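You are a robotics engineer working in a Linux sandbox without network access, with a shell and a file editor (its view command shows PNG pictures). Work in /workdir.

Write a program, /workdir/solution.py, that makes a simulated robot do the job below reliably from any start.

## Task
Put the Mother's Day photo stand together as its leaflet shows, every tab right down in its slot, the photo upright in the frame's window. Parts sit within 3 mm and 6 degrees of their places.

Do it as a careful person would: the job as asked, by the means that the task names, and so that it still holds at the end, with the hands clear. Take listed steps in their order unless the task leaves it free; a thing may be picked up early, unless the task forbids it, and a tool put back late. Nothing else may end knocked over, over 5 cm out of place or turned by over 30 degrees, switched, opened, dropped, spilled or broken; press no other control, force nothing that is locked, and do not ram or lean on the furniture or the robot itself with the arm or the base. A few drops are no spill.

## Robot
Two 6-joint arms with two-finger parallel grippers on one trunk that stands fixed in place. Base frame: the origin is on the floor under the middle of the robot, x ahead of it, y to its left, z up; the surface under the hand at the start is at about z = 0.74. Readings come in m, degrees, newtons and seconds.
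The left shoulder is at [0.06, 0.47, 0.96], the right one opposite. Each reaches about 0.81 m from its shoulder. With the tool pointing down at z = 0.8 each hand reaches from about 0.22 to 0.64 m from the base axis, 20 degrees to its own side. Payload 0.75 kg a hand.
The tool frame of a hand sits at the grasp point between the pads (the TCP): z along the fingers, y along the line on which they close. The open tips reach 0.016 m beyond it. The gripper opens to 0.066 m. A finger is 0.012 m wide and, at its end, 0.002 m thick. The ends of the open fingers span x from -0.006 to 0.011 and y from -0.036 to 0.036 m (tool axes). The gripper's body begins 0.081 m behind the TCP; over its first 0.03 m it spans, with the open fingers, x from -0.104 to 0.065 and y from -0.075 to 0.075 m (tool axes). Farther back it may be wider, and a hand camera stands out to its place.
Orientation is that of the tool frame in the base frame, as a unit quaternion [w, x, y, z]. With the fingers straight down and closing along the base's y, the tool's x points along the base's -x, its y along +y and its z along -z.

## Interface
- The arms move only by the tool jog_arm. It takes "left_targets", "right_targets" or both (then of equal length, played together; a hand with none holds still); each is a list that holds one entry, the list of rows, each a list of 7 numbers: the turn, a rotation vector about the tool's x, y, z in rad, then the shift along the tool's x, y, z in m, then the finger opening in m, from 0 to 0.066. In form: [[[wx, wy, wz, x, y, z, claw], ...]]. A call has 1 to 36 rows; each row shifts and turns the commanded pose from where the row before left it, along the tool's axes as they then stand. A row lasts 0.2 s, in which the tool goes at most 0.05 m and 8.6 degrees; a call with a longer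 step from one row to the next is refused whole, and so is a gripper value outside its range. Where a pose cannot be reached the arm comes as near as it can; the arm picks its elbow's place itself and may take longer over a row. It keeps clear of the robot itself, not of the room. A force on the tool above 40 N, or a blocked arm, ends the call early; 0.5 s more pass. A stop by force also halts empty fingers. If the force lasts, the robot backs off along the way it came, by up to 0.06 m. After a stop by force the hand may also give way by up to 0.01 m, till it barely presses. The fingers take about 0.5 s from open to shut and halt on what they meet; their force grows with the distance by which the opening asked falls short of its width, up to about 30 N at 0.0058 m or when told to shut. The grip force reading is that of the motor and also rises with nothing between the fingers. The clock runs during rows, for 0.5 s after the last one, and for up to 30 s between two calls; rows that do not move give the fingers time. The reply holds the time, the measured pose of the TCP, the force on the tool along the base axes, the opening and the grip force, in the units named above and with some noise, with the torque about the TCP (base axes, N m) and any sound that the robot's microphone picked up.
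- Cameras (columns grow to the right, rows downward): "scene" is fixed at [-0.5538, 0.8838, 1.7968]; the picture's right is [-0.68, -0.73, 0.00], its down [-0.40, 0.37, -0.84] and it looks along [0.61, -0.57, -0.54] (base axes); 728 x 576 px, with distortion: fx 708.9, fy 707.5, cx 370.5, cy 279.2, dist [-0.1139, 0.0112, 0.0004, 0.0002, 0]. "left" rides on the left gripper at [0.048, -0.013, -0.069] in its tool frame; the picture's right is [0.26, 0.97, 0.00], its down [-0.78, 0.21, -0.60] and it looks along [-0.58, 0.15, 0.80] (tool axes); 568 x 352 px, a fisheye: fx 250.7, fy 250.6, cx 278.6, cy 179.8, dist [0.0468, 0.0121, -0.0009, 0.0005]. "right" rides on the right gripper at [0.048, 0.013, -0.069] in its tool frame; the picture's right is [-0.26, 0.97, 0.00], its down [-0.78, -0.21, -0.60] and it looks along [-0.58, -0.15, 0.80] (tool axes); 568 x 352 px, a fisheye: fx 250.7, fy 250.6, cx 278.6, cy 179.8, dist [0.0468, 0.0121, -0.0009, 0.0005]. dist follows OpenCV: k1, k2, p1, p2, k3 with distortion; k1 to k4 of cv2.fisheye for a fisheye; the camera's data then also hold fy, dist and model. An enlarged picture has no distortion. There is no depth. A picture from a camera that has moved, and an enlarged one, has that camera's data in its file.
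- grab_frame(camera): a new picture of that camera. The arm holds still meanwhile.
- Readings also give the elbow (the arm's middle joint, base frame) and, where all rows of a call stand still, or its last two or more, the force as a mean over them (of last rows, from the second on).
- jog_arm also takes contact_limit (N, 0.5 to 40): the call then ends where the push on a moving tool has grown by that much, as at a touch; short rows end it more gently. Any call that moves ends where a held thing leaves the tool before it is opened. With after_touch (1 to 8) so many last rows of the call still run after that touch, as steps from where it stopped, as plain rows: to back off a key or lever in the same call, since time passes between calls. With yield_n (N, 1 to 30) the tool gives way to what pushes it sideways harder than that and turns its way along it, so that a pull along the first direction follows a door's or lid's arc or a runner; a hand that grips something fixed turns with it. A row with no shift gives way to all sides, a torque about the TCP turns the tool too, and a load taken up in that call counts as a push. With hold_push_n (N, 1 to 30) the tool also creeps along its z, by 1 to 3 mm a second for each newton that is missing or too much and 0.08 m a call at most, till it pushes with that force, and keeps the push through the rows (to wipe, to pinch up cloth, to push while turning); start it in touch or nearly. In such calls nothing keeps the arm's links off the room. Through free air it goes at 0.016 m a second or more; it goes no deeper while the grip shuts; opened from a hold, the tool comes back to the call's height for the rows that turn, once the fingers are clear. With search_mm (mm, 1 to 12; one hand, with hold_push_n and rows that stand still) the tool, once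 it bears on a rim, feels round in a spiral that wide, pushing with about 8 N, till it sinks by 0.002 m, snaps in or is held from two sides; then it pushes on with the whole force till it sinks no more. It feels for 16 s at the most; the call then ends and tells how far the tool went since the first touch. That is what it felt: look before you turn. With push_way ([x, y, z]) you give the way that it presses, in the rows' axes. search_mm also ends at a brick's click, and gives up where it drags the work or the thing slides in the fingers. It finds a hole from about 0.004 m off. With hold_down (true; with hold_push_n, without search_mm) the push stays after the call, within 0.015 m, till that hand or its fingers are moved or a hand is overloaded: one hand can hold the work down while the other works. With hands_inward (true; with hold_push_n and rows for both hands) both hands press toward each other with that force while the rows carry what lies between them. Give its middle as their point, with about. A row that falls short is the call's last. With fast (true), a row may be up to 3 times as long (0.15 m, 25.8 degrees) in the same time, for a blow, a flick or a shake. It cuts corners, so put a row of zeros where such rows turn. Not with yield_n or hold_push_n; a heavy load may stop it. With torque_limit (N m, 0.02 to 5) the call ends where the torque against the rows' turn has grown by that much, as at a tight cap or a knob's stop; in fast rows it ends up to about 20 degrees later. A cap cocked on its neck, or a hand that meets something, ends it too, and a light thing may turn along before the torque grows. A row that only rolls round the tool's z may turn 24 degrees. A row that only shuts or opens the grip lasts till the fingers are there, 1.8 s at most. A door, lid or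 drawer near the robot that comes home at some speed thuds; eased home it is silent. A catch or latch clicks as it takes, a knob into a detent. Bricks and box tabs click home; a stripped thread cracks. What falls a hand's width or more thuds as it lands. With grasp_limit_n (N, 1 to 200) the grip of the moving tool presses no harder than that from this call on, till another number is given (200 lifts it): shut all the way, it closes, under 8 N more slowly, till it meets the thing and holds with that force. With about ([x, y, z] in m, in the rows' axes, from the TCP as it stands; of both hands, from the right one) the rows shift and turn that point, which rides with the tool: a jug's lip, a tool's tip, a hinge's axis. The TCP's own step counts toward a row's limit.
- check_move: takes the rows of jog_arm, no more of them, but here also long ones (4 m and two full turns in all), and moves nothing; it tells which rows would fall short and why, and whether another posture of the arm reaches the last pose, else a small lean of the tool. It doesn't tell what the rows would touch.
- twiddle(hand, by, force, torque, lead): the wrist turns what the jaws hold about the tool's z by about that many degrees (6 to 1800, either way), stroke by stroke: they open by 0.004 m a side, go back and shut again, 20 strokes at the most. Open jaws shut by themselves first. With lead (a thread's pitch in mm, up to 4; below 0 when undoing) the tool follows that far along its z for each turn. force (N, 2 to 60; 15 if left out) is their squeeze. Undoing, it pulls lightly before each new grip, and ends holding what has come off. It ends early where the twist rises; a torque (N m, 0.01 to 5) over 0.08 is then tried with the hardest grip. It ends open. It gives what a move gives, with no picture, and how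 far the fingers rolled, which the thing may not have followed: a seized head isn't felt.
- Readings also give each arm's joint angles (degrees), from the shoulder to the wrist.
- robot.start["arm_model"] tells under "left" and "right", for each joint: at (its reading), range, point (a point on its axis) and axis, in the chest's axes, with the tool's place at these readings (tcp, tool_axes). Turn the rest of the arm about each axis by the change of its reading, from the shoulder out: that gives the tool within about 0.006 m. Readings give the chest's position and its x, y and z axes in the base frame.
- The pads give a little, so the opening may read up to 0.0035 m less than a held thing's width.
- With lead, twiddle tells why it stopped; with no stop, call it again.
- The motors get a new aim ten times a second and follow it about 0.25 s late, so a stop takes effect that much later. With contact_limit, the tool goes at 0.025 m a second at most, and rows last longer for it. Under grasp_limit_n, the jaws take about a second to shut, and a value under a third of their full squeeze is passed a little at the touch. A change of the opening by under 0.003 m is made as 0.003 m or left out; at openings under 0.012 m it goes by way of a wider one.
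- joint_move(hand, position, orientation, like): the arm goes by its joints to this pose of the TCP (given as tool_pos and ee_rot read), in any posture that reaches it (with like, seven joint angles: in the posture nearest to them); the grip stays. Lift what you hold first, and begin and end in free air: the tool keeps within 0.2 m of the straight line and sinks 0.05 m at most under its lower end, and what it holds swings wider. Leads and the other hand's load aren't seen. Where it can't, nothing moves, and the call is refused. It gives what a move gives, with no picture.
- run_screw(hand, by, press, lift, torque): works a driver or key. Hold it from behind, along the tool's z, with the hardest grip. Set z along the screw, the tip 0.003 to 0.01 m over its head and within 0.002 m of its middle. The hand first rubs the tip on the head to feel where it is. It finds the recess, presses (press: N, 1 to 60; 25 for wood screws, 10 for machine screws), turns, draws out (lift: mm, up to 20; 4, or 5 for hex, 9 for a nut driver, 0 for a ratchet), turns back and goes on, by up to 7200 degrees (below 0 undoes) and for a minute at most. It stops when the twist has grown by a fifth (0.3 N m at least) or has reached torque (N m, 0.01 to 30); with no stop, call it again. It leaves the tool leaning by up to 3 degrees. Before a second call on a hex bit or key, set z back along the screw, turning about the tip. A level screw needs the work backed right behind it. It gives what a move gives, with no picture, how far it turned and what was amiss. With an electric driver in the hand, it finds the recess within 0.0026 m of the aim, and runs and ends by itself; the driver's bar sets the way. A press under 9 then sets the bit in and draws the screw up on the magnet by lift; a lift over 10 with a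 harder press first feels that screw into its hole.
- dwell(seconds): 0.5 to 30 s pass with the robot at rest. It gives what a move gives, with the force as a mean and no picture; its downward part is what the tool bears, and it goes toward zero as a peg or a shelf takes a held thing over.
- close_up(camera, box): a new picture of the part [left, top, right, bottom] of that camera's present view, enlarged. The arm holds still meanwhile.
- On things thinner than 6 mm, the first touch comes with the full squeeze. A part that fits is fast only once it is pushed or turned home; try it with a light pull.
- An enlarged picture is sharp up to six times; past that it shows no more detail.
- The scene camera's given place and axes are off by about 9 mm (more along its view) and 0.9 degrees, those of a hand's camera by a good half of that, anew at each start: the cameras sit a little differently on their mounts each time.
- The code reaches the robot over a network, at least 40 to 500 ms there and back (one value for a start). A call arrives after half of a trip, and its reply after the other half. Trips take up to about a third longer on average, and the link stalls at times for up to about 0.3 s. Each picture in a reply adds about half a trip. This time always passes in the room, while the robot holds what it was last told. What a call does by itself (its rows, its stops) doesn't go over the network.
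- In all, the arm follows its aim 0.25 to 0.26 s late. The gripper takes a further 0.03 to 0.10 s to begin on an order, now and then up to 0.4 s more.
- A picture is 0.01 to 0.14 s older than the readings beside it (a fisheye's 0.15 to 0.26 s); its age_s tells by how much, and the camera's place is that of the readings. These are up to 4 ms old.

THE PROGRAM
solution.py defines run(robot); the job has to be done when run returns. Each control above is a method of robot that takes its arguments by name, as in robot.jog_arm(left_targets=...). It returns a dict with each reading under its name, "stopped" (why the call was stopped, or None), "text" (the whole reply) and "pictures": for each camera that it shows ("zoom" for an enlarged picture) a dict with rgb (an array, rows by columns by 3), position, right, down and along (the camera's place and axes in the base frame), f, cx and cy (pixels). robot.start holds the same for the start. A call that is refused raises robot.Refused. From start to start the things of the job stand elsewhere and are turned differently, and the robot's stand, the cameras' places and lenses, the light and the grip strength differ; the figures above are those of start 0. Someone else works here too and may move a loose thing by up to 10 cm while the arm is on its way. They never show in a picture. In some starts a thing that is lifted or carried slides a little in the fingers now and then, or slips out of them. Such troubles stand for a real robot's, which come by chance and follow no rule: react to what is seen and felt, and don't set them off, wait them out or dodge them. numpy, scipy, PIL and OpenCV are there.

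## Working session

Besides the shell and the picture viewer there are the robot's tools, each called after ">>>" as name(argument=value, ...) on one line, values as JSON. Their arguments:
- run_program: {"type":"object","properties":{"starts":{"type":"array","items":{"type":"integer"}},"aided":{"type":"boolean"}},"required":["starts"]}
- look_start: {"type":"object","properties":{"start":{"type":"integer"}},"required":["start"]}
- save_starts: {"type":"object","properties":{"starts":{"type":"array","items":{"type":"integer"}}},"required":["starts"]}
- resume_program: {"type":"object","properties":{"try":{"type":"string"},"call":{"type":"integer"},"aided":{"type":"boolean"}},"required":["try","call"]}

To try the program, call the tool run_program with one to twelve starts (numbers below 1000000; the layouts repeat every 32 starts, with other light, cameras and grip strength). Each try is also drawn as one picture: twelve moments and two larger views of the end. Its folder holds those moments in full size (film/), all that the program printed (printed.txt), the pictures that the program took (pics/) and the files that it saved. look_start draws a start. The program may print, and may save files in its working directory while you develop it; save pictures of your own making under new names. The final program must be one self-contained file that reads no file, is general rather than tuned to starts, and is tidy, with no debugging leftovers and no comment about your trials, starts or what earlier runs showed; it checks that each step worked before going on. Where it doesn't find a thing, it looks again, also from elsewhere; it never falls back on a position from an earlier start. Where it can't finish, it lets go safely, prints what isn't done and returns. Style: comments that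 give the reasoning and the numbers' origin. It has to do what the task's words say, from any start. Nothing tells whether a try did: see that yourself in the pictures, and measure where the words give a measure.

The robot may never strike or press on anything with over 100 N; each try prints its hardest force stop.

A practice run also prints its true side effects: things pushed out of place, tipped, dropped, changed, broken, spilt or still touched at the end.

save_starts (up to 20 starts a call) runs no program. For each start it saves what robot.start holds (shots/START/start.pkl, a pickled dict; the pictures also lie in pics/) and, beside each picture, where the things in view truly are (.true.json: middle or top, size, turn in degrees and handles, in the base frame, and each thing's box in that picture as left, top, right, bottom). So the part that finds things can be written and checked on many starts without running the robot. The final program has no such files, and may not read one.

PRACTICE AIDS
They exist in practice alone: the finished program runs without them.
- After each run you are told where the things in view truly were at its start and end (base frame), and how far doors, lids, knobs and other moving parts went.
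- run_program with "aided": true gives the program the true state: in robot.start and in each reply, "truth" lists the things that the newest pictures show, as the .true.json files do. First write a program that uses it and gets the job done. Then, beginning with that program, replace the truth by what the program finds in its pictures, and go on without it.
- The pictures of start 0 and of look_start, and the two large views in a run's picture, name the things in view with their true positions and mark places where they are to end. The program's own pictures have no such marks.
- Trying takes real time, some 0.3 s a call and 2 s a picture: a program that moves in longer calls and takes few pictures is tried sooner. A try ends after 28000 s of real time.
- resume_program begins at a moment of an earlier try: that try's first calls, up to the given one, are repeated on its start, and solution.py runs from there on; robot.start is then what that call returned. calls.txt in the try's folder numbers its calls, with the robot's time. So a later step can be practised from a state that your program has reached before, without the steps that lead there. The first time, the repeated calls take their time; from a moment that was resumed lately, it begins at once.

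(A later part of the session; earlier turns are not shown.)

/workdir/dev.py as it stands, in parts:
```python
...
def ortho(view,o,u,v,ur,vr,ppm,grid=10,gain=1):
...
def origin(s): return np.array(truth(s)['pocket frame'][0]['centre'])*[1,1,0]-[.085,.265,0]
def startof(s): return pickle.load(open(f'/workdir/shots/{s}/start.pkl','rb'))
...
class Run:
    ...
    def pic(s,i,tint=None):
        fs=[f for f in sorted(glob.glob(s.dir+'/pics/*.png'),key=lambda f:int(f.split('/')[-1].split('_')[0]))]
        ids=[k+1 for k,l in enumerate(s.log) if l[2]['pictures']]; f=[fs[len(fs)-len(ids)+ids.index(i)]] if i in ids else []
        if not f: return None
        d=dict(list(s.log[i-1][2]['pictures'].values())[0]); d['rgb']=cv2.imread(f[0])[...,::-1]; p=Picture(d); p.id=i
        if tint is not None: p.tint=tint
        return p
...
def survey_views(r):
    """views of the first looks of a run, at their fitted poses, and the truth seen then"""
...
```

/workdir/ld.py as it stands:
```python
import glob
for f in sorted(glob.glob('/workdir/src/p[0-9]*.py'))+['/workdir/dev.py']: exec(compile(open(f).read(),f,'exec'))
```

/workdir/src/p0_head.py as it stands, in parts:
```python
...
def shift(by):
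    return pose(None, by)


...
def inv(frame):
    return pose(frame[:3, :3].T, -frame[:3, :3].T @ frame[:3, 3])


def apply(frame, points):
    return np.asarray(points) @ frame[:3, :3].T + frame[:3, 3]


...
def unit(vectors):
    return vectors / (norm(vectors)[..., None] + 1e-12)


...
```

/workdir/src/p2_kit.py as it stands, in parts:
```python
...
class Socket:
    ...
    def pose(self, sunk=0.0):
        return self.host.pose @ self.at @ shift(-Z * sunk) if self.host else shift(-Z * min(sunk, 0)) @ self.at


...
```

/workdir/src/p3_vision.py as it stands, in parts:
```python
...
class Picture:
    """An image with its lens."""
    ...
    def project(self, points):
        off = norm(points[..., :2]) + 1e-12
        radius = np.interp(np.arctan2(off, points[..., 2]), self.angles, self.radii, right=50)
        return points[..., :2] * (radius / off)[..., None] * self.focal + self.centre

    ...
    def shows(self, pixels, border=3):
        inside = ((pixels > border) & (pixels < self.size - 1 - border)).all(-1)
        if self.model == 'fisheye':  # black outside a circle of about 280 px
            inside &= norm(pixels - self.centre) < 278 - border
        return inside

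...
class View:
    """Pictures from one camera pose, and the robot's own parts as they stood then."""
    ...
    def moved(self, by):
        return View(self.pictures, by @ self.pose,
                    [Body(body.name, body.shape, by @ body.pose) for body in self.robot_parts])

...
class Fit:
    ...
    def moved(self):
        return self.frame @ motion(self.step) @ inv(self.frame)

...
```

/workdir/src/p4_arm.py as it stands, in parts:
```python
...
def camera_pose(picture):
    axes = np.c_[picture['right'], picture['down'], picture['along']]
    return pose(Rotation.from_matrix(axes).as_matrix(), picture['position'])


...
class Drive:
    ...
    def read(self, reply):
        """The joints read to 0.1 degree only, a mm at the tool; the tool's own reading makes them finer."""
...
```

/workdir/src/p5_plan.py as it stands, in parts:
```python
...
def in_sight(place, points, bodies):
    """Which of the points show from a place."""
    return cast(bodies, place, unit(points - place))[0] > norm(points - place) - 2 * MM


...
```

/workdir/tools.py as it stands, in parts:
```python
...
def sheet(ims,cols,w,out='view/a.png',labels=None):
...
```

View /workdir/view/a.png

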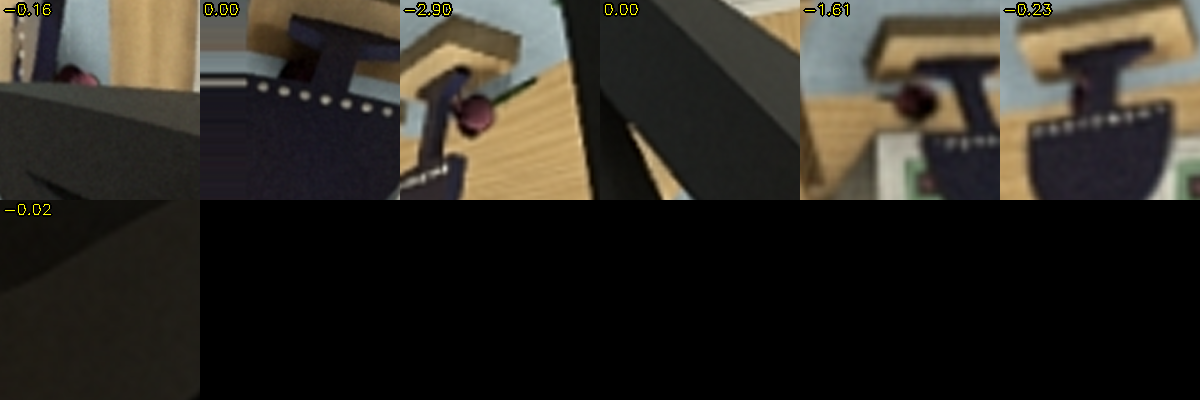

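```bash
cd /workdir && cat > a.py <<'E'
exec(open('ld.py').read())
for n,a,b in (('19.9',74,81),('19.17',59,76)):
    r=Run(n); print(n)
    for i in range(a,b):
        nm,k,o=r.log[i]; print(i+1,nm,{x:y for x,y in k.items() if 'targets' not in x},(k.get('right_targets') or [[[0]]])[0][-1][-1],o['t'],o['right_width'],o['right_grip_force'],o['right_ft_force'],o['right_tool_pos'])
r=Run('19.9'); print(r.log[77][2]['text']); 
r=Run('19.17')
for l in r.log[::-1]:
    t=[t for t in l[2].get('truth') or [] if 'rose' in t['name']]
    if t: print(t); break
E
python3 a.py
```

```text
19.9
75 jog_arm {} 0.026000000000000002 288.6 0.0255 0.2 [-1.8, -2.8, 1.3] [0.425, -0.1512, 0.7853]
76 jog_arm {} 0.026000000000000002 290.1 0.0255 0.2 [-4.0, -3.4, 1.5] [0.4319, -0.1507, 0.7704]
77 jog_arm {'grasp_limit_n': 2} 0.0 292.6 0.0143 9.3 [-2.1, -3.4, 0.8] [0.4327, -0.1504, 0.7705]
78 jog_arm {'grasp_limit_n': 2} 0.0 294.8 0.007 11.8 [-1.9, -2.8, 1.7] [0.4327, -0.1504, 0.7705]
79 jog_arm {} 0.026000000000000002 296.5 0.0258 0.1 [-3.1, -2.2, 2.2] [0.4327, -0.1504, 0.7705]
80 jog_arm {} 0.026000000000000002 299.1 0.0258 0.1 [0.4, -1.1, -2.3] [0.4194, -0.1401, 0.8162]
81 jog_arm {} 0.042 300.9 0.0417 0.1 [0.8, -0.6, -2.4] [0.42, -0.1396, 0.8177]
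19.17
60 jog_arm {'grasp_limit_n': 3} 0.0 246.3 0.0022 4.7 [-1.4, 0.1, 2.9] [0.3645, -0.3055, 0.77]
61 jog_arm {'grasp_limit_n': 3} 0.0 247.7 0.0022 4.6 [-0.2, -0.1, 3.1] [0.3645, -0.3056, 0.77]
62 jog_arm {'grasp_limit_n': 200} 0.0 249.1 0.0013 33.2 [0.3, 0.3, 2.9] [0.3645, -0.3056, 0.77]
63 jog_arm {} 0.013000000000000001 250.7 0.0134 0.0 [-0.3, -0.4, 1.9] [0.3641, -0.3056, 0.7693]
64 jog_arm {} 0.013000000000000001 253.1 0.0134 0.0 [-1.0, -0.1, -4.2] [0.366, -0.3002, 0.8163]
65 jog_arm {} 0.024 254.6 0.0243 0.0 [0.6, 0.1, -3.4] [0.3661, -0.2995, 0.8169]
66 jog_arm {} 0.024 261.2 0.0243 0.0 [-6.2, -8.4, 0.5] [0.4112, -0.0075, 0.8146]Traceback (most recent call last):
  File "/workdir/a.py", line 5, in <module>
    nm,k,o=r.log[i]; print(i+1,nm,{x:y for x,y in k.items() if 'targets' not in x},(k.get('right_targets') or [[[0]]])[0][-1][-1],o['t'],o['right_width'],o['right_grip_force'],o['right_ft_force'],o['right_tool_pos'])
                                                                                                                                  ~^^^^^
KeyError: 't'
```

```bash
cd /workdir && sed -i "s/nm,k,o=r.log\[i\]; print/nm,k,o=r.log[i]\n        if 't' in o: print/" a.py && python3 a.py | tail -n +14
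```

```text
64 jog_arm {} 0.013000000000000001 253.1 0.0134 0.0 [-1.0, -0.1, -4.2] [0.366, -0.3002, 0.8163]
65 jog_arm {} 0.024 254.6 0.0243 0.0 [0.6, 0.1, -3.4] [0.3661, -0.2995, 0.8169]
66 jog_arm {} 0.024 261.2 0.0243 0.0 [-6.2, -8.4, 0.5] [0.4112, -0.0075, 0.8146]
68 jog_arm {} 0.024 262.8 0.0243 0.0 [-4.0, -5.3, 0.7] [0.408, -0.0067, 0.7965]
69 jog_arm {} 0.024 264.0 0.0243 0.0 [-3.4, -3.8, 1.3] [0.4137, -0.002, 0.7882]
70 jog_arm {} 0.024 265.6 0.0243 0.0 [-4.9, -7.4, 1.7] [0.4111, -0.0016, 0.7645]
71 jog_arm {'grasp_limit_n': 2} 0.0 267.4 0.0179 1.0 [-4.6, -7.3, 1.3] [0.4113, -0.0005, 0.7649]
72 jog_arm {'grasp_limit_n': 2} 0.0 268.8 0.0179 1.5 [-6.2, -7.5, 0.4] [0.4113, -0.0004, 0.7649]
73 jog_arm {'grasp_limit_n': 3} 0.0 270.8 0.0128 2.0 [-6.0, -7.7, 1.8] [0.4114, -0.0003, 0.7649]
74 jog_arm {} 0.024 272.2 0.024 0.1 [-0.3, -0.4, 1.1] [0.4114, -0.0003, 0.7649]
75 jog_arm {} 0.024 274.6 0.024 0.0 [5.8, 8.0, -2.2] [0.4138, -0.0049, 0.817]
76 jog_arm {} 0.042 276.0 0.0422 0.0 [4.3, 5.0, -2.2] [0.4131, -0.006, 0.8165]
t: 294.8
left_tool_pos: [0.3558, 0.472, 1.0685]
left_ee_rot: [0.174, -0.002, 0.985, -0.004]
left_ft_force: [4.2, -1.0, 2.4]
left_mean force: [3.41, -0.28, 1.85]
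left_torque: [0.0, 0.09, -0.03]
left_width: 0.0661
left_grip_force: 0.0
left_joint angles: [-0.8, -24.9, 0.0, 115.1, 0.7, 69.9, -0.7]
left_elbow: [-0.0122, 0.4691, 1.2571]
right_tool_pos: [0.4327, -0.1504, 0.7705]
right_ee_rot: [0.313, 0.292, 0.895, -0.129]
right_ft_force: [-1.9, -2.8, 1.7]
right_mean force: [-2.11, -2.7, 1.68]
right_torque: [-0.07, 0.02, -0.08]
right_width: 0.007
right_grip_force: 11.8
right_joint angles: [55.5, 47.1, 0.0, 83.7, -45.2, 62.9, 118.0]
right_elbow: [0.2071, -0.2549, 1.121]
right joints allow a turn about the tool's z of: [50.0, -290.0]
chest position: [0.0001, 0.0001, 0.96]
chest axes: [[1.0, 0.0, 0.0], [0.0, 1.0, 0.0], [0.0, 0.0, 1.0]]
[{'name': 'short paper rose', 'centre': [0.391, 0.011, 0.758], 'size': [0.021, 0.021, 0.052], 'yaw': 67.0, 'tilt': 86, 'foot_top_z': [0.743, 0.772]}, {'name': 'short paper rose', 'centre': [0.36, -0.308, 0.758], 'size': [0.021, 0.021, 0.052], 'yaw': 160.0, 'tilt': 86, 'foot_top_z': [0.743, 0.772]}, {'name': 'tall paper rose', 'centre': [0.591, -0.295, 0.755], 'size': [0.021, 0.021, 0.074], 'yaw': 179.0, 'tilt': 83, 'foot_top_z': [0.738, 0.773]}]
```

```bash
cd /workdir
cat ed.py n.sh v.py pk.py build.py replay.py ld.py; OMP_NUM_THREADS=1 python3 t2.py $(seq 0 15) > /tmp/a.txt & cd /workdir; OMP_NUM_THREADS=1 python3 t2.py $(seq 16 31) > /tmp/b.txt; wait; cat /tmp/a.txt /tmp/b.txt
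```

```text
def sub(fn,*pairs):
    fn=fn if '.' in fn else __import__('glob').glob(f'/workdir/src/{fn}*.py')[0]; s=open(fn).read()
    for a,b in zip(pairs[::2],pairs[1::2]):
        if isinstance(a,tuple):
            i=s.index(a[0]); j=s.index(a[1],i+1) if a[1] else len(s); s=s[:i]+b+s[j:]
        else:
            assert a in s,(fn,a); s=s.replace(a,b)
    open(fn,'w').write(s)
#!/bin/bash
# n.sh RUN START [grep -v pattern]: compact notes
cat /workdir/runs/$(printf %03d $1)_*start$2/notes.txt | grep -vE "${3:-^$}" | sed 's/  */ /g;s/\[ /[/g;s/ \]/]/g;s/\b0\././g;s/array//g'
exec(open('ld.py').read())
import sys
r=Run(sys.argv[1]); ims=[]
for a in sys.argv[2:]:
    ims+=[r.pic(int(a[1:])).rgb[...,::-1].astype(np.uint8)] if a[0]=='p' else r.show(int(a.rstrip('z')),a[-1]=='z')
c=int(os.environ.get('C',min(len(ims),3))); sheet(ims,c,int(os.environ.get('W',1700))//c)
import re,sys,glob,numpy as np
def pecks(pat):
    out=[]
    for d in sorted(glob.glob(f'/workdir/runs/{pat}*')):
        name=None
        for l in open(d+'/notes.txt'):
            if ' PLAN ' in l: name=re.search(r'PLAN (\D+) ',l).group(1)
            elif ' peck ' in l:
                v=[np.array(x.split(),float) for x in re.findall(r'\[([^\]]*)\]',l)]; out.append([d.split('start')[1],name,v[-2],False,int(v[0][0])])
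            elif ' IN ' in l and out: out[-1][3]=True
    return out
if __name__=='__main__':
    P=pecks(sys.argv[1]); keys=list(dict.fromkeys((p[1],p[0]) for p in P)); keys.sort(key=lambda k:k[0])
    for n,s in keys:
        q=[p for p in P if p[0]==s and p[1]==n]; ax=1 if n=='strut' else 0
        print(n,s,' '.join(('*' if p[3] else '')+f'{p[2][3+ax]:.1f}'+(f',{p[2][4-ax]:.1f}' if n in('hat','planter') or 'rose' in n or abs(p[2][4-ax])>1.3 else '')+('^' if p[2][5]>-.5 else '') for p in sorted(q,key=lambda p:p[2][3+ax])))
import glob,sys,re
s=''.join(open(f).read() for f in sorted(glob.glob('/workdir/src/p[0-9]*.py')))
if 'final' in sys.argv: s=''.join(l for l in s.splitlines(True) if not l.rstrip().endswith('#D'))
else:
    s+=open('/workdir/src/z_dev.py').read()
    for f in sys.argv[1:]: s+=open(f).read()
compile(s,'solution.py','exec'); open('/workdir/solution.py','w').write(s); print(s.count('\n'),'lines')
"""replay(run number, hook source): reruns that run's own solution on its logged replies"""
import glob,pickle,cv2,os,sys,re,json
def replay(n,hook=''):
    n,_,st=str(n).partition('.'); d=glob.glob(f'/workdir/runs/{int(n):03d}_*start{st}')[0]; log=pickle.load(open(d+'/log.pkl','rb'))[0]
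    fs=sorted(glob.glob(d+'/pics/*.png'),key=lambda f:int(f.split('/')[-1].split('_')[0])); fs=fs[len(fs)-sum(bool(l[2]['pictures']) for l in log):]
    class R:
        Refused=KeyError
        start=pickle.load(open(d+'/start.pkl' if os.path.exists(d+'/start.pkl') else f"/workdir/shots/{d.split('start')[-1]}/start.pkl",'rb'))
        def __getattr__(s,name):
            def f(**k):
                l=log.pop(0); assert l[0]==name,(l[0],name); o=l[2]
                for v in o['pictures'].values(): v['rgb']=cv2.imread(fs.pop(0))[...,::-1]
                return o
            return f
    os.makedirs('/tmp/rp',exist_ok=True); os.chdir('/tmp/rp'); g={'__name__':'sol'}
    exec(compile(open(d+'/solution.py').read()+'\n'+hook,d+'/solution.py','exec'),g); g['run'](R()); os.chdir('/workdir'); return g
import glob
for f in sorted(glob.glob('/workdir/src/p[0-9]*.py'))+['/workdir/dev.py']: exec(compile(open(f).read(),f,'exec'))
0 [502.  -6.] str:r60/7(2.4) fra:l45/10(0.5) pho:l45/2(0.4) cre:l45/6(0.4) for:r45/7(0.6) hat:r38/21(0.4) O:r45/30(1.4) M:r23/32>l23/32(7.1) M:r23/32(1.8) pla:r45/24(0.3) ros:r30/20>l68/20(5.3) ros:r75/20(0.8) ros:r38/20(0.6) 2s
1 [502.  -6.] str:r60/7(2.4) fra:l45/10(0.5) pho:l45/2(0.4) cre:l45/6(0.4) for:r45/7(0.6) hat:l52/21(0.7) O:r45/30(1.3) M:r23/32>l23/32(7.1) M:r23/32(1.8) pla:r45/24(0.4) ros:r45/20(0.5) ros:r60/20(0.7) ros:r38/20(0.9) 2s
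2 [502.  -6.] str:r60/7(2.4) fra:l45/10(0.5) pho:l45/2(0.4) cre:l45/6(0.4) for:r45/7(0.6) hat:r30/21(0.3) O:r45/30(1.3) M:r23/32>l23/32(7.1) M:r23/32(1.8) pla:r52/24(1.2) ros:r75/4(4.6) ros:r68/20(1.7) ros:l45/20(1.0) 2s
3 [502.  -6.] str:r60/7(2.4) fra:l45/10(0.5) pho:l45/2(0.4) cre:l45/6(0.4) for:r45/7(0.6) hat:l45/21(0.8) O:r45/30(1.4) M:r23/32>l23/32(7.1) M:r23/32(1.8) pla:r52/54(0.8) ros:r38/20(0.5) ros:r45/20(0.5) ros:r82/20(2.2) 2s
4 [502.  -6.] str:r60/7(2.4) fra:l45/10(0.5) pho:l45/2(0.4) cre:l45/6(0.4) for:r45/7(0.6) hat:l52/21(0.7) O:r45/30(1.4) M:r23/32>l23/32(7.1) M:r23/32(1.8) pla:r30/24(1.4) ros:(inf) ros:(inf) ros:r68/20(1.0) 2s
5 [502.  -6.] str:r60/7(2.4) fra:l45/10(0.5) pho:l45/2(0.4) cre:l45/6(0.4) for:r45/7(0.6) hat:l52/21(0.7) O:r45/30(1.3) M:r23/32>l23/32(7.1) M:r23/32(1.8) pla:r45/24(0.5) ros:(inf) ros:r23/20>r60/20(5.0) ros:r68/20(0.7) 3s
6 [452.  -6.] str:r52/7(1.3) fra:l30/10(0.3) pho:l38/2(0.3) cre:l30/6(0.2) for:r45/7(0.4) hat:r52/21(2.7) O:r45/30(0.7) M:r23/32>l23/32(6.6) M:r23/32(1.4) pla:r45/24(0.3) ros:r82/20(3.9) ros:r68/20(2.2) ros:r82/20(1.2) 2s
7 [452. -56.] str:r23/7(0.8) fra:l38/10(0.4) pho:l45/2(0.3) cre:l38/6(0.3) for:r45/7(0.4) hat:r15/21(0.2) O:r23/30(0.8) M:r23/32(1.8) M:r23/32(1.3) pla:r30/24(0.4) ros:r60/20(1.4) ros:r82/20(1.6) ros:r60/20(0.8) 2s
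8 [502.  -6.] str:r60/7(2.4) fra:l45/10(0.5) pho:l45/2(0.4) cre:l45/6(0.4) for:r45/7(0.6) hat:r30/21(0.4) O:r45/30(1.4) M:r23/32>l23/32(7.1) M:r23/32(1.8) pla:r45/24(0.4) ros:l68/20(1.0) ros:r30/20(0.5) ros:(inf) 2s
9 [552.  -6.] str:(inf) fra:l60/10(1.2) pho:l68/2(0.8) cre:l52/6(0.7) for:r52/7(1.5) hat:r38/21(0.5) O:r52/30>l45/30(4.6) M:r45/32>l30/32(8.8) M:r45/32(2.6) pla:r30/24(0.5) ros:r8/4>r68/20(5.6) ros:r30/20(0.5) ros:r82/20(1.6) 2s
10 [402.  -6.] str:r45/7(0.7) fra:l23/10(0.2) pho:l23/2(0.2) cre:l23/6(0.2) for:r45/7(0.4) hat:r23/21(0.2) O:r38/30(0.7) M:r38/32(2.7) M:r23/32(1.3) pla:(inf) ros:r68/20(3.1) ros:r68/20(0.7) ros:r45/20(0.6) 2s
11 [502.  -6.] str:r60/7(2.4) fra:l45/10(0.5) pho:l45/2(0.4) cre:l45/6(0.4) for:r45/7(0.6) hat:r38/21(0.6) O:r45/30(1.3) M:r23/32>l23/32(7.1) M:r23/32(1.8) pla:r52/24(0.4) ros:l52/20(0.7) ros:(inf) ros:r82/20(3.0) 2s
12 [552. -56.] str:r60/7(1.6) fra:l68/10(1.6) pho:l68/2(1.4) cre:l68/6(0.9) for:r45/7(1.1) hat:r38/21(0.4) O:r45/30(1.2) M:r52/32(3.7) M:r23/32(1.6) pla:r52/54(2.0) ros:r52/20(0.8) ros:r60/20(0.6) ros:r30/20>r38/20(6.2) 2s
13 [502.  -6.] str:r60/7(2.4) fra:l45/10(0.5) pho:l45/2(0.4) cre:l45/6(0.4) for:r45/7(0.6) hat:r30/21(0.3) O:r45/30(1.3) M:r23/32>l23/32(7.1) M:r23/32(1.8) pla:l8/24>r45/24(1.9) ros:r75/20(1.2) ros:r82/20(1.6) ros:r23/20(0.5) 2s
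14 [ 452. -106.] str:r23/7(0.4) fra:l52/10(0.5) pho:l52/2(0.5) cre:l52/6(0.5) for:r45/7(0.4) hat:r30/21(0.3) O:r45/30(1.3) M:r23/32(1.6) M:r23/32(1.3) pla:r23/24(0.4) ros:r82/20(1.6) ros:r75/20(2.4) ros:r90/20(2.4) 2s
15 [502.  -6.] str:r60/7(2.4) fra:l45/10(0.5) pho:l45/2(0.4) cre:l45/6(0.4) for:r45/7(0.6) hat:r30/21(0.5) O:r45/30(1.3) M:r23/32>l23/32(7.1) M:r23/32(1.8) pla:r23/24(0.5) ros:r38/20(0.6) ros:r38/20(0.3) ros:(inf) 2s
16 [552.  -6.] str:(inf) fra:l60/10(1.2) pho:l68/2(0.8) cre:l52/6(0.7) for:r52/7(1.5) hat:r38/21(0.5) O:r45/30>l45/30(4.9) M:r45/32>l30/32(8.8) M:r38/32(2.7) pla:r45/24(0.4) ros:r23/4>l60/20(6.3) ros:r90/20(1.3) ros:r45/20(0.6) 2s
17 [552. -56.] str:r60/7(1.6) fra:l68/10(1.6) pho:l68/2(1.4) cre:l68/6(0.9) for:r45/7(1.1) hat:r38/21(0.4) O:r45/30(1.2) M:r52/32(3.7) M:r23/32(1.6) pla:r23/24(0.4) ros:r90/20(1.9) ros:r45/20(0.5) ros:r82/20(1.3) 2s
18 [502.  -6.] str:r60/7(2.4) fra:l45/10(0.5) pho:l45/2(0.4) cre:l45/6(0.4) for:r45/7(0.6) hat:l45/21(1.0) O:r45/30(1.4) M:r23/32>l23/32(7.1) M:r23/32(1.8) pla:r23/24(0.5) ros:l90/20(2.7) ros:(inf) ros:r60/20(0.7) 2s
19 [502.  -6.] str:r60/7(2.4) fra:l45/10(0.5) pho:l45/2(0.4) cre:l45/6(0.4) for:r45/7(0.6) hat:r30/21(0.4) O:r45/30(1.4) M:r23/32>l23/32(7.1) M:r23/32(1.8) pla:r45/24(0.3) ros:r60/20(1.3) ros:r75/20(2.8) ros:r38/20(0.6) 2s
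20 [ 502. -106.] str:r23/7(0.6) fra:l60/10(0.9) pho:l68/2(0.8) cre:l60/6(0.8) for:r45/7(0.5) hat:r23/21(0.3) O:r23/30(1.0) M:r23/32(1.6) M:r23/32(1.3) pla:r45/24(0.3) ros:r82/20(1.5) ros:r75/20(1.3) ros:r75/20(1.0) 2s
21 [502.  -6.] str:r60/7(2.4) fra:l45/10(0.5) pho:l45/2(0.4) cre:l45/6(0.4) for:r45/7(0.6) hat:(inf) O:r45/30(1.4) M:r23/32>l23/32(7.1) M:r23/32(1.8) pla:r30/24(0.3) ros:r75/20(2.0) ros:r52/20(0.5) ros:r75/20(0.6) 2s
22 [ 552. -106.] str:r30/7(1.4) fra:l68/10(2.9) pho:l82/2(2.3) cre:l75/6(2.2) for:r45/7(1.0) hat:r30/21(0.3) O:r45/30(1.2) M:r23/32(2.3) M:r23/32(1.3) pla:r45/24(0.3) ros:r15/20>r45/20(5.1) ros:r52/20(0.6) ros:r30/20(0.6) 2s
23 [502.  -6.] str:r60/7(2.4) fra:l45/10(0.5) pho:l45/2(0.4) cre:l45/6(0.4) for:r45/7(0.6) hat:r30/21(0.4) O:r45/30(1.4) M:r23/32>l23/32(7.1) M:r23/32(1.8) pla:r45/24(0.3) ros:r8/4>r38/20(8.1) ros:(inf) ros:r15/20>r30/20(3.3) 3s
24 [502.  -6.] str:r60/7(2.4) fra:l45/10(0.5) pho:l45/2(0.4) cre:l45/6(0.4) for:r45/7(0.6) hat:l52/21(0.7) O:r45/30(1.4) M:r23/32>l23/32(7.1) M:r23/32(1.8) pla:r23/24(0.4) ros:r45/20(0.5) ros:r75/20(0.8) ros:r68/20(2.1) 2s
25 [502.  -6.] str:r60/7(2.4) fra:l45/10(0.5) pho:l45/2(0.4) cre:l45/6(0.4) for:r45/7(0.6) hat:r38/21(0.6) O:r45/30(1.3) M:r23/32>l23/32(7.1) M:r23/32(1.8) pla:r30/24(0.5) ros:r75/20(1.0) ros:r52/20(0.5) ros:r52/20(0.7) 2s
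26 [ 452. -106.] str:r23/7(0.4) fra:l52/10(0.5) pho:l52/2(0.5) cre:l52/6(0.5) for:r45/7(0.4) hat:r23/21(0.2) O:r45/30(1.0) M:r23/32(1.6) M:r23/32(1.3) pla:l30/54>r23/24(2.6) ros:r82/20(1.1) ros:r60/20(1.4) ros:r75/20(0.7) 2s
27 [502.  -6.] str:r60/7(2.4) fra:l45/10(0.5) pho:l45/2(0.4) cre:l45/6(0.4) for:r45/7(0.6) hat:r30/21(0.4) O:r45/30(1.3) M:r23/32>l23/32(7.1) M:r23/32(1.8) pla:l8/54>r38/54(3.7) ros:r75/4(5.0) ros:r52/20(1.0) ros:r37/20>r52/20(5.1) 3s
28 [502.  -6.] str:r60/7(2.4) fra:l45/10(0.5) pho:l45/2(0.4) cre:l45/6(0.4) for:r45/7(0.6) hat:l52/21(0.7) O:r45/30(1.3) M:r23/32>l23/32(7.1) M:r23/32(1.8) pla:r45/24(0.3) ros:r60/20(0.6) ros:r75/20(2.4) ros:r52/20(0.5) 2s
29 [502.  -6.] str:r60/7(2.4) fra:l45/10(0.5) pho:l45/2(0.4) cre:l45/6(0.4) for:r45/7(0.6) hat:(inf) O:r45/30(1.3) M:r23/32>l23/32(7.1) M:r23/32(1.8) pla:l15/24>r45/24(2.0) ros:r75/20(2.0) ros:r52/20(0.9) ros:(inf) 2s
30 [502. -56.] str:r52/7(1.0) fra:l52/10(0.6) pho:l60/2(0.6) cre:l52/6(0.5) for:r45/7(0.5) hat:r23/21(0.3) O:r45/30(0.6) M:r45/32(2.6) M:r23/32(1.4) pla:r30/24(0.4) ros:r60/20(0.6) ros:r45/20(0.5) ros:r90/20(2.5) 2s
31 [502.  -6.] str:r60/7(2.4) fra:l45/10(0.5) pho:l45/2(0.4) cre:l45/6(0.4) for:r45/7(0.6) hat:(inf) O:r45/30(1.4) M:r23/32>l23/32(7.1) M:r23/32(1.8) pla:r23/24(0.5) ros:r60/20(0.7) ros:l0/20>r38/20(4.9) ros:r90/20(3.3) 2s
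```

```bash
cd /workdir && for f in runs/018_*/notes.txt runs/019_*/notes.txt; do echo -n "$(echo $f | cut -d/ -f2): "; grep -B1 'pick 0.70' $f | grep fit | sed -E 's/.*fit[0-9]+ //; s/  */ /g' | awk '{n=NF; for(i=1;i<=NF;i++) if($i ~ /^[01]\.[0-9][0-9]$/){printf "%s %s/%s; ", $(i-1), $i, $(i+1); break}}'; echo; done; cat > a.py <<'E'
exec(open('ld.py').read())
r=Run('19.26'); last=None
for i,(nm,k,o) in enumerate(r.log):
    for t in o.get('truth') or []:
        if 'hat' in t['name']: print(i+1,t['centre'],end='; ')
print()
for i in range(98,113):
    o=r.log[i][2]
    if 't' in o: print(i+1,o['t'],o['right_tool_pos'],o['left_tool_pos'])
E
python3 a.py; ./n.sh 19 26 | tail -9
```

```text
018_start0: strut 0.82/34; 
018_start14: strut 0.97/38; frame 0.80/128; photo 0.96/55; crest 0.90/134; form 0.92/119; hat 1.00/62; 
018_start2: strut 0.84/32; 
018_start20: strut 0.94/48; frame 0.77/130; photo 0.36/70; crest 0.79/66; form 0.91/121; hat 0.97/93; O 1.00/46; M 0.98/50; M 0.98/48; planter 0.95/83; 
018_start30: strut 0.95/61; frame 0.92/155; photo 1.00/48; crest 0.89/123; form 0.94/68; hat 0.96/92; O 0.97/75; M 0.96/71; M 0.98/49; planter 0.97/93; rose 0.19/53; 
018_start7: strut 0.88/48; frame 0.78/161; photo 1.00/41; crest 0.94/143; form 0.85/117; hat 0.95/91; O 0.88/108; M 1.00/51; M 1.00/52; planter 0.98/64; rose 0.46/48; 
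019_start17: rose 0.83/76; rose 0.82/85; planter 0.89/149; hat 0.89/91; 
019_start23: rose 0.65/88; planter 0.92/87; hat 0.89/101; 
019_start26: rose 0.80/81; rose 0.85/80; planter 0.98/127; hat 0.95/76; 
019_start27: planter 0.86/131; hat 0.83/103; 
019_start3: rose 0.87/63; rose 0.85/55; rose 0.63/54; planter 0.73/122; hat 0.75/109; 
019_start9: rose 0.81/77; rose 0.53/43; planter 0.97/69; hat 0.85/104; 
1 [0.294, 0.044, 0.757]; 2 [0.294, 0.044, 0.757]; 3 [0.294, 0.044, 0.757]; 4 [0.294, 0.044, 0.757]; 5 [0.294, 0.044, 0.757]; 6 [0.294, 0.044, 0.757]; 7 [0.294, 0.044, 0.757]; 8 [0.294, 0.044, 0.757]; 9 [0.294, 0.044, 0.757]; 10 [0.294, 0.044, 0.757]; 11 [0.294, 0.044, 0.757]; 12 [0.294, 0.044, 0.757]; 13 [0.294, 0.044, 0.757]; 17 [0.294, 0.044, 0.757]; 18 [0.294, 0.044, 0.757]; 19 [0.294, 0.044, 0.757]; 23 [0.294, 0.044, 0.757]; 24 [0.294, 0.044, 0.757]; 25 [0.294, 0.044, 0.757]; 26 [0.294, 0.044, 0.757]; 27 [0.294, 0.044, 0.757]; 28 [0.294, 0.044, 0.757]; 29 [0.294, 0.044, 0.757]; 30 [0.294, 0.044, 0.757]; 31 [0.294, 0.044, 0.757]; 32 [0.294, 0.044, 0.757]; 33 [0.294, 0.044, 0.757]; 34 [0.294, 0.044, 0.757]; 35 [0.294, 0.044, 0.757]; 36 [0.294, 0.044, 0.757]; 37 [0.294, 0.044, 0.757]; 38 [0.294, 0.044, 0.757]; 39 [0.294, 0.044, 0.757]; 40 [0.294, 0.044, 0.757]; 41 [0.294, 0.044, 0.757]; 42 [0.294, 0.044, 0.757]; 43 [0.294, 0.044, 0.757]; 44 [0.294, 0.044, 0.757]; 45 [0.294, 0.044, 0.757]; 46 [0.294, 0.044, 0.757]; 47 [0.294, 0.044, 0.757]; 48 [0.294, 0.044, 0.757]; 49 [0.294, 0.044, 0.757]; 50 [0.294, 0.044, 0.757]; 51 [0.294, 0.044, 0.757]; 52 [0.294, 0.044, 0.757]; 53 [0.294, 0.044, 0.757]; 54 [0.294, 0.044, 0.757]; 55 [0.294, 0.044, 0.757]; 56 [0.294, 0.044, 0.757]; 57 [0.294, 0.044, 0.757]; 58 [0.294, 0.044, 0.757]; 59 [0.294, 0.044, 0.757]; 60 [0.294, 0.044, 0.757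]; 61 [0.294, 0.044, 0.757]; 62 [0.294, 0.044, 0.757]; 63 [0.294, 0.044, 0.757]; 64 [0.294, 0.044, 0.757]; 65 [0.294, 0.044, 0.757]; 66 [0.294, 0.044, 0.757]; 67 [0.294, 0.044, 0.757]; 68 [0.294, 0.044, 0.757]; 69 [0.294, 0.044, 0.757]; 70 [0.294, 0.044, 0.757]; 71 [0.294, 0.044, 0.757]; 72 [0.294, 0.044, 0.757]; 73 [0.294, 0.044, 0.757]; 74 [0.294, 0.044, 0.757]; 75 [0.294, 0.044, 0.757]; 76 [0.294, 0.044, 0.757]; 77 [0.294, 0.044, 0.757]; 78 [0.294, 0.044, 0.757]; 79 [0.294, 0.044, 0.757]; 80 [0.294, 0.044, 0.757]; 81 [0.294, 0.044, 0.757]; 82 [0.294, 0.044, 0.757]; 83 [0.294, 0.044, 0.757]; 84 [0.294, 0.044, 0.757]; 85 [0.294, 0.044, 0.757]; 86 [0.294, 0.044, 0.757]; 87 [0.294, 0.044, 0.757]; 106 [0.294, 0.044, 0.757]; 107 [0.285, -0.054, 0.757]; 108 [0.285, -0.054, 0.757]; 109 [0.285, -0.054, 0.757]; 110 [0.285, -0.054, 0.757]; 111 [0.285, -0.054, 0.757]; 112 [0.285, -0.054, 0.757]; 113 [0.285, -0.054, 0.757]; 
99 332.9 [0.3549, -0.4705, 1.0674] [0.5105, 0.0757, 0.7768]
100 335.3 [0.3549, -0.4705, 1.0674] [0.4888, 0.0716, 0.8191]
101 343.5 [0.3549, -0.4705, 1.0674] [0.4293, 0.4217, 1.0837]
102 348.8 [0.3549, -0.4705, 1.0674] [0.3539, 0.4692, 1.0697]
103 350.5 [0.3547, -0.4705, 1.0679] [0.3539, 0.4692, 1.0697]
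104 358.4 [0.335, 0.0001, 0.8528] [0.3539, 0.4692, 1.0697]
105 360.9 [0.2989, 0.0353, 0.823] [0.3539, 0.4692, 1.0697]
107 362.7 [0.2979, 0.0359, 0.8066] [0.3539, 0.4692, 1.0697]
108 364.2 [0.296, 0.0381, 0.7935] [0.3539, 0.4692, 1.0697]
109 365.9 [0.2959, 0.0414, 0.7737] [0.3539, 0.4692, 1.0696]
110 369.2 [0.295, 0.0423, 0.7723] [0.3539, 0.4692, 1.0696]
111 370.8 [0.295, 0.0423, 0.7723] [0.3539, 0.4692, 1.0696]
112 372.5 [0.2953, 0.0421, 0.7722] [0.3539, 0.4692, 1.0696]
113 375.0 [0.2967, 0.0355, 0.8209] [0.3539, 0.4692, 1.0696]
[91] pick 0 [.01 .19 .06 1.07 .09 .26]
[98] CRUSH planter 7:23.6/7.5 14:23.2/12.6 18:23.2/16.0 22:23.1/19.9 26:23.1/18.9 200:22.8/32.2
[100] PLAN hat .28 [('right', .021, ([-.26, . , -.97]))]
[106] fit75 cam .64 73 [-.04 -.03 .05 .07 .03 .18]
[106] fit76 hat .95 76 [. -. -. .14 -.15 -.]
[107] pick .70 [-.25 .11 .01 -.19 1.07 .19]
[108] pick .40 [.21 .01 -.05 .66 -.25 -.79]
[109] pick 0 [.16 .13 -.01 1.17 .44 .1]
[111] CRUSH hat 7:.0/18.4
```

```bash
cd /workdir && ./n.sh 18 30 | awk '/PLAN photo/,/PLAN heart/' | tail -22 | cut -c1-170; ls runs/018_start30/film
```

```text
[132] fit94 photo .97 223 [.06 -.11 -.1 .14 .88 -.18]
[132] seen True [.1 -.08 .01 .08 1.12 10.06]
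[134] near [.1 1.33 3.62] peck [1.52 .22 -.08 -.64 -.12 -2.46] [1.8 . 1.6]
[135] sink [.16 -.04 -.03 .63 -.03 -6.46] [7.4 -4.6 .2]
[136] sink [.05 .06 .03 .97 1.76 -95.65] [1.4 .5 2.3]
[136] IN photo 2
[138] fit95 cam .99 176 [.02 .04 -.02 -.14 -.13 -.09]
[138] fit96 base 1.00 57 [-. . -.34 .2 .1 .]
[138] fit97 cam .88 103 [.01 -.01 .04 -.13 -.17 .2]
[138] fit98 cam .99 217 [-. .01 -.01 -.03 -.01 -.06]
[138] fit99 frame .88 204 [.06 -.08 .44 -.42 .11 -.11]
[138] fit100 photo .96 157 [.25 -.17 .13 .22 1.1 .09]
[138] seen True [.24 -.03 .05 1.37 3.02 -95.45]
[142] fit101 cam .97 156 [. .02 -.01 -.17 -.08 -.05]
[142] fit102 base .94 124 [-. . .21 -.42 .41 .]
[142] fit103 cam .89 113 [.01 -.01 .05 -.11 -.2 .22]
[142] fit104 cam .95 252 [-. .01 -. -.04 -.02 -.14]
[142] fit105 frame .96 413 [-.27 .55 -.32 -.22 .46 -1.25]
[142] fit106 photo .00 0 [. . . . . .]
[142] seen False [. . . -. . -136.]
[142] checkpoint 16.44
[142] PLAN heart crest .50 [('left', .006, ([. , -.79, -.61]))]
00_0s.png
01_36s.png
02_91s.png
03_130s.png
04_171s.png
05_222s.png
06_320s.png
07_402s.png
08_507s.png
09_634s.png
10_874s.png
11_988s.png
```

```bash
cd /workdir && python3 - <<'E'
exec(open('ld.py').read())
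r=Run('18.30'); ids=[k+1 for k,l in enumerate(r.log) if l[0]=='grab_frame' and k>138]
ims=[r.pic(i).rgb[...,::-1].astype(np.uint8) for i in (141,ids[8],ids[-12],ids[-8],ids[-5],ids[-3])]
sheet(ims,3,560)
E
```

```text
(no output)
```

View /workdir/view/a.png

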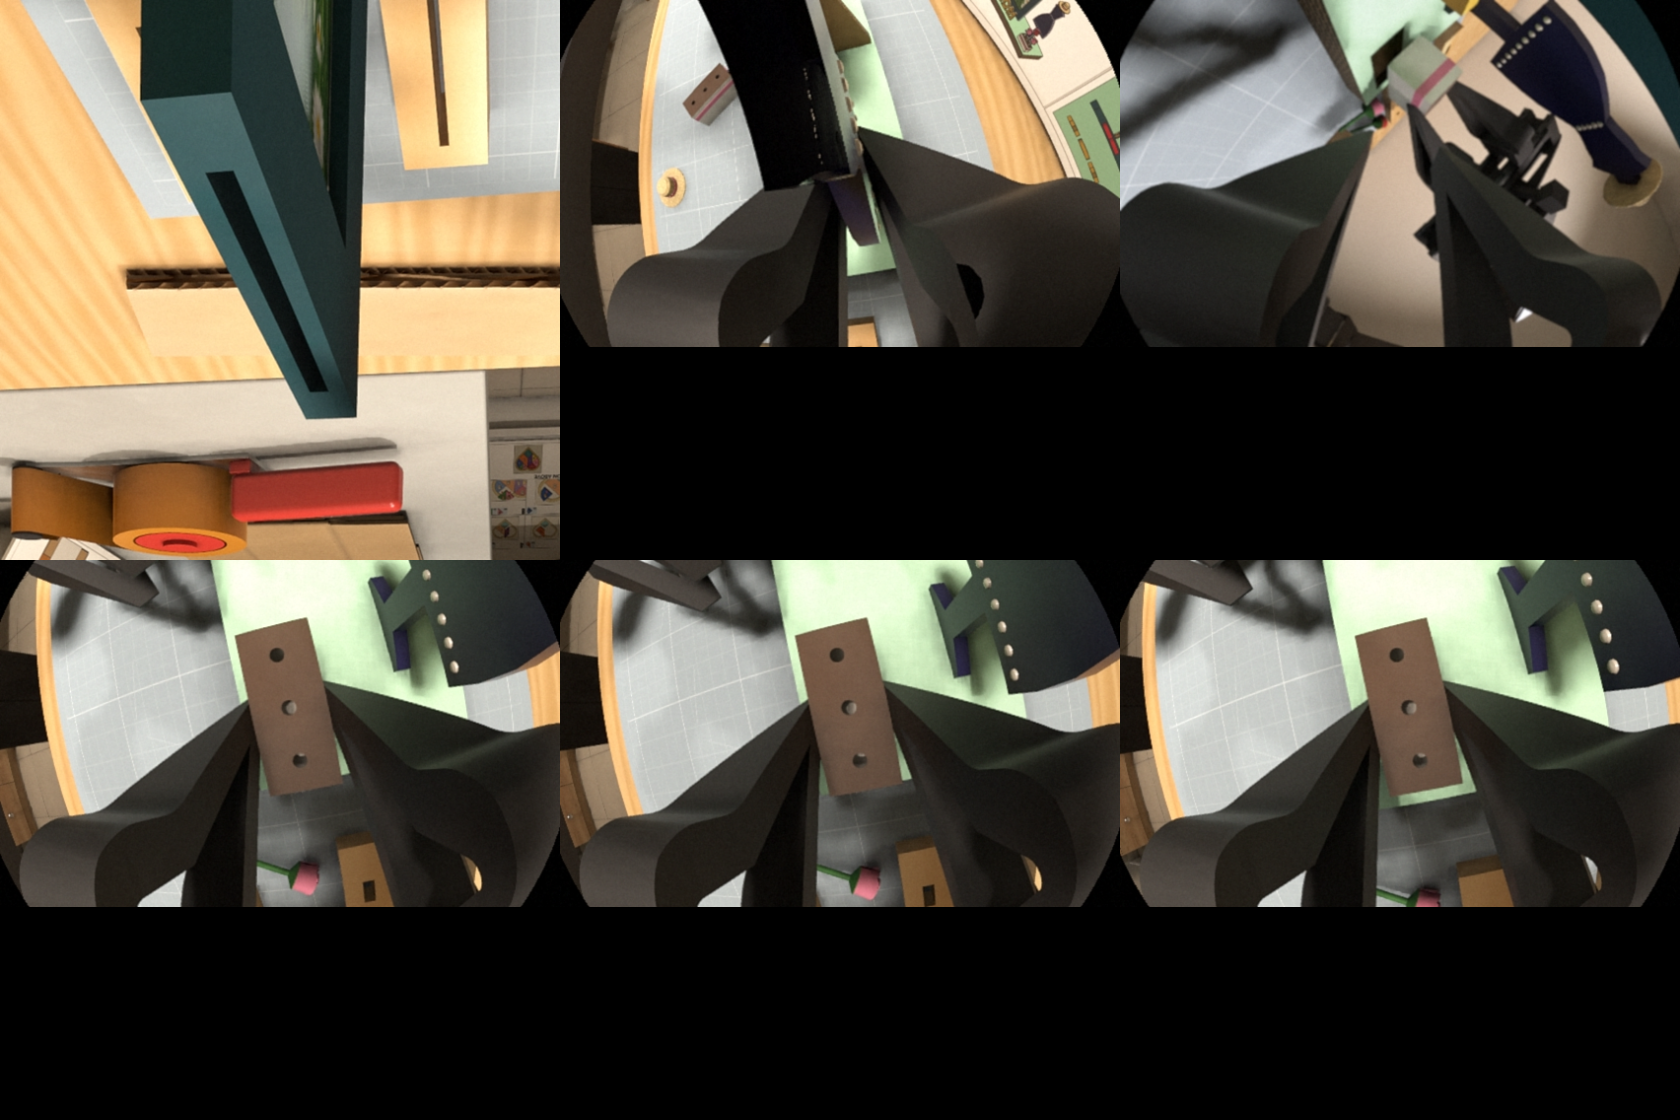

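```bash
cd /workdir && cat tools.py | head -20; python3 - <<'E'
exec(open('ld.py').read())
ims=[]
for s in range(32):
    d=startof(s)['pictures']['scene']; v=View([Picture(d)],camera_pose(d)).moved(shift(-origin(s)))
    ims.append(ortho(v,(0,265,749),(0,-1,0),(0,0,1),(-75,75),(-25,155),.7,0))
rows=[np.hstack(ims[:16]),np.hstack(ims[16:])]; ims=[]
for n in '18.0 18.2 18.7 18.14 18.20 18.30 19.3 19.9 19.17 19.23 19.26 19.27'.split():
    V,_,_=survey_views(Run(n)); c=np.array([0,.265,.81]); pts=c+np.array([[-.006,y,z] for y in(-.03,0,.03) for z in(-.03,0,.05)])
    def sc(v): p=v.pictures[0]; return (p.shows(p.project(apply(inv(v.pose),pts)))&in_sight(v.pose[:3,3],pts,v.robot_parts)).mean()*-unit(v.pose[:3,3]-c)[0]
    ims.append(ortho(max(V,key=sc),(0,265,749),(0,-1,0),(0,0,1),(-50,50),(-5,135),1.4,0))
r=np.hstack(ims); w=min(r.shape[1],rows[0].shape[1]); cv2.imwrite('view/a.png',np.vstack([x[:,:w] for x in rows+[r]]))
E
```

```text
import cv2,glob,json,numpy as np,pickle
def sheet(ims,cols,w,out='view/a.png',labels=None):
    t=[]
    for i,im in enumerate(ims):
        lab=labels[i] if labels else None
        if isinstance(im,str): lab=lab or im.split('/')[-1][:-4]; im=cv2.imread(im)
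        im=cv2.resize(im,(w,int(im.shape[0]*w/im.shape[1])),interpolation=cv2.INTER_AREA if w<im.shape[1] else cv2.INTER_CUBIC)
        if lab: cv2.putText(im,str(lab),(3,14),0,.5,(0,0,0),3); cv2.putText(im,str(lab),(3,14),0,.5,(0,255,255),1)
        t.append(im)
    h=max(i.shape[0] for i in t); o=np.zeros((h*((len(t)+cols-1)//cols),w*min(cols,len(t)),3),np.uint8)
    for i,im in enumerate(t): o[i//cols*h:i//cols*h+im.shape[0],i%cols*w:i%cols*w+w]=im
    cv2.imwrite(out,o)
```

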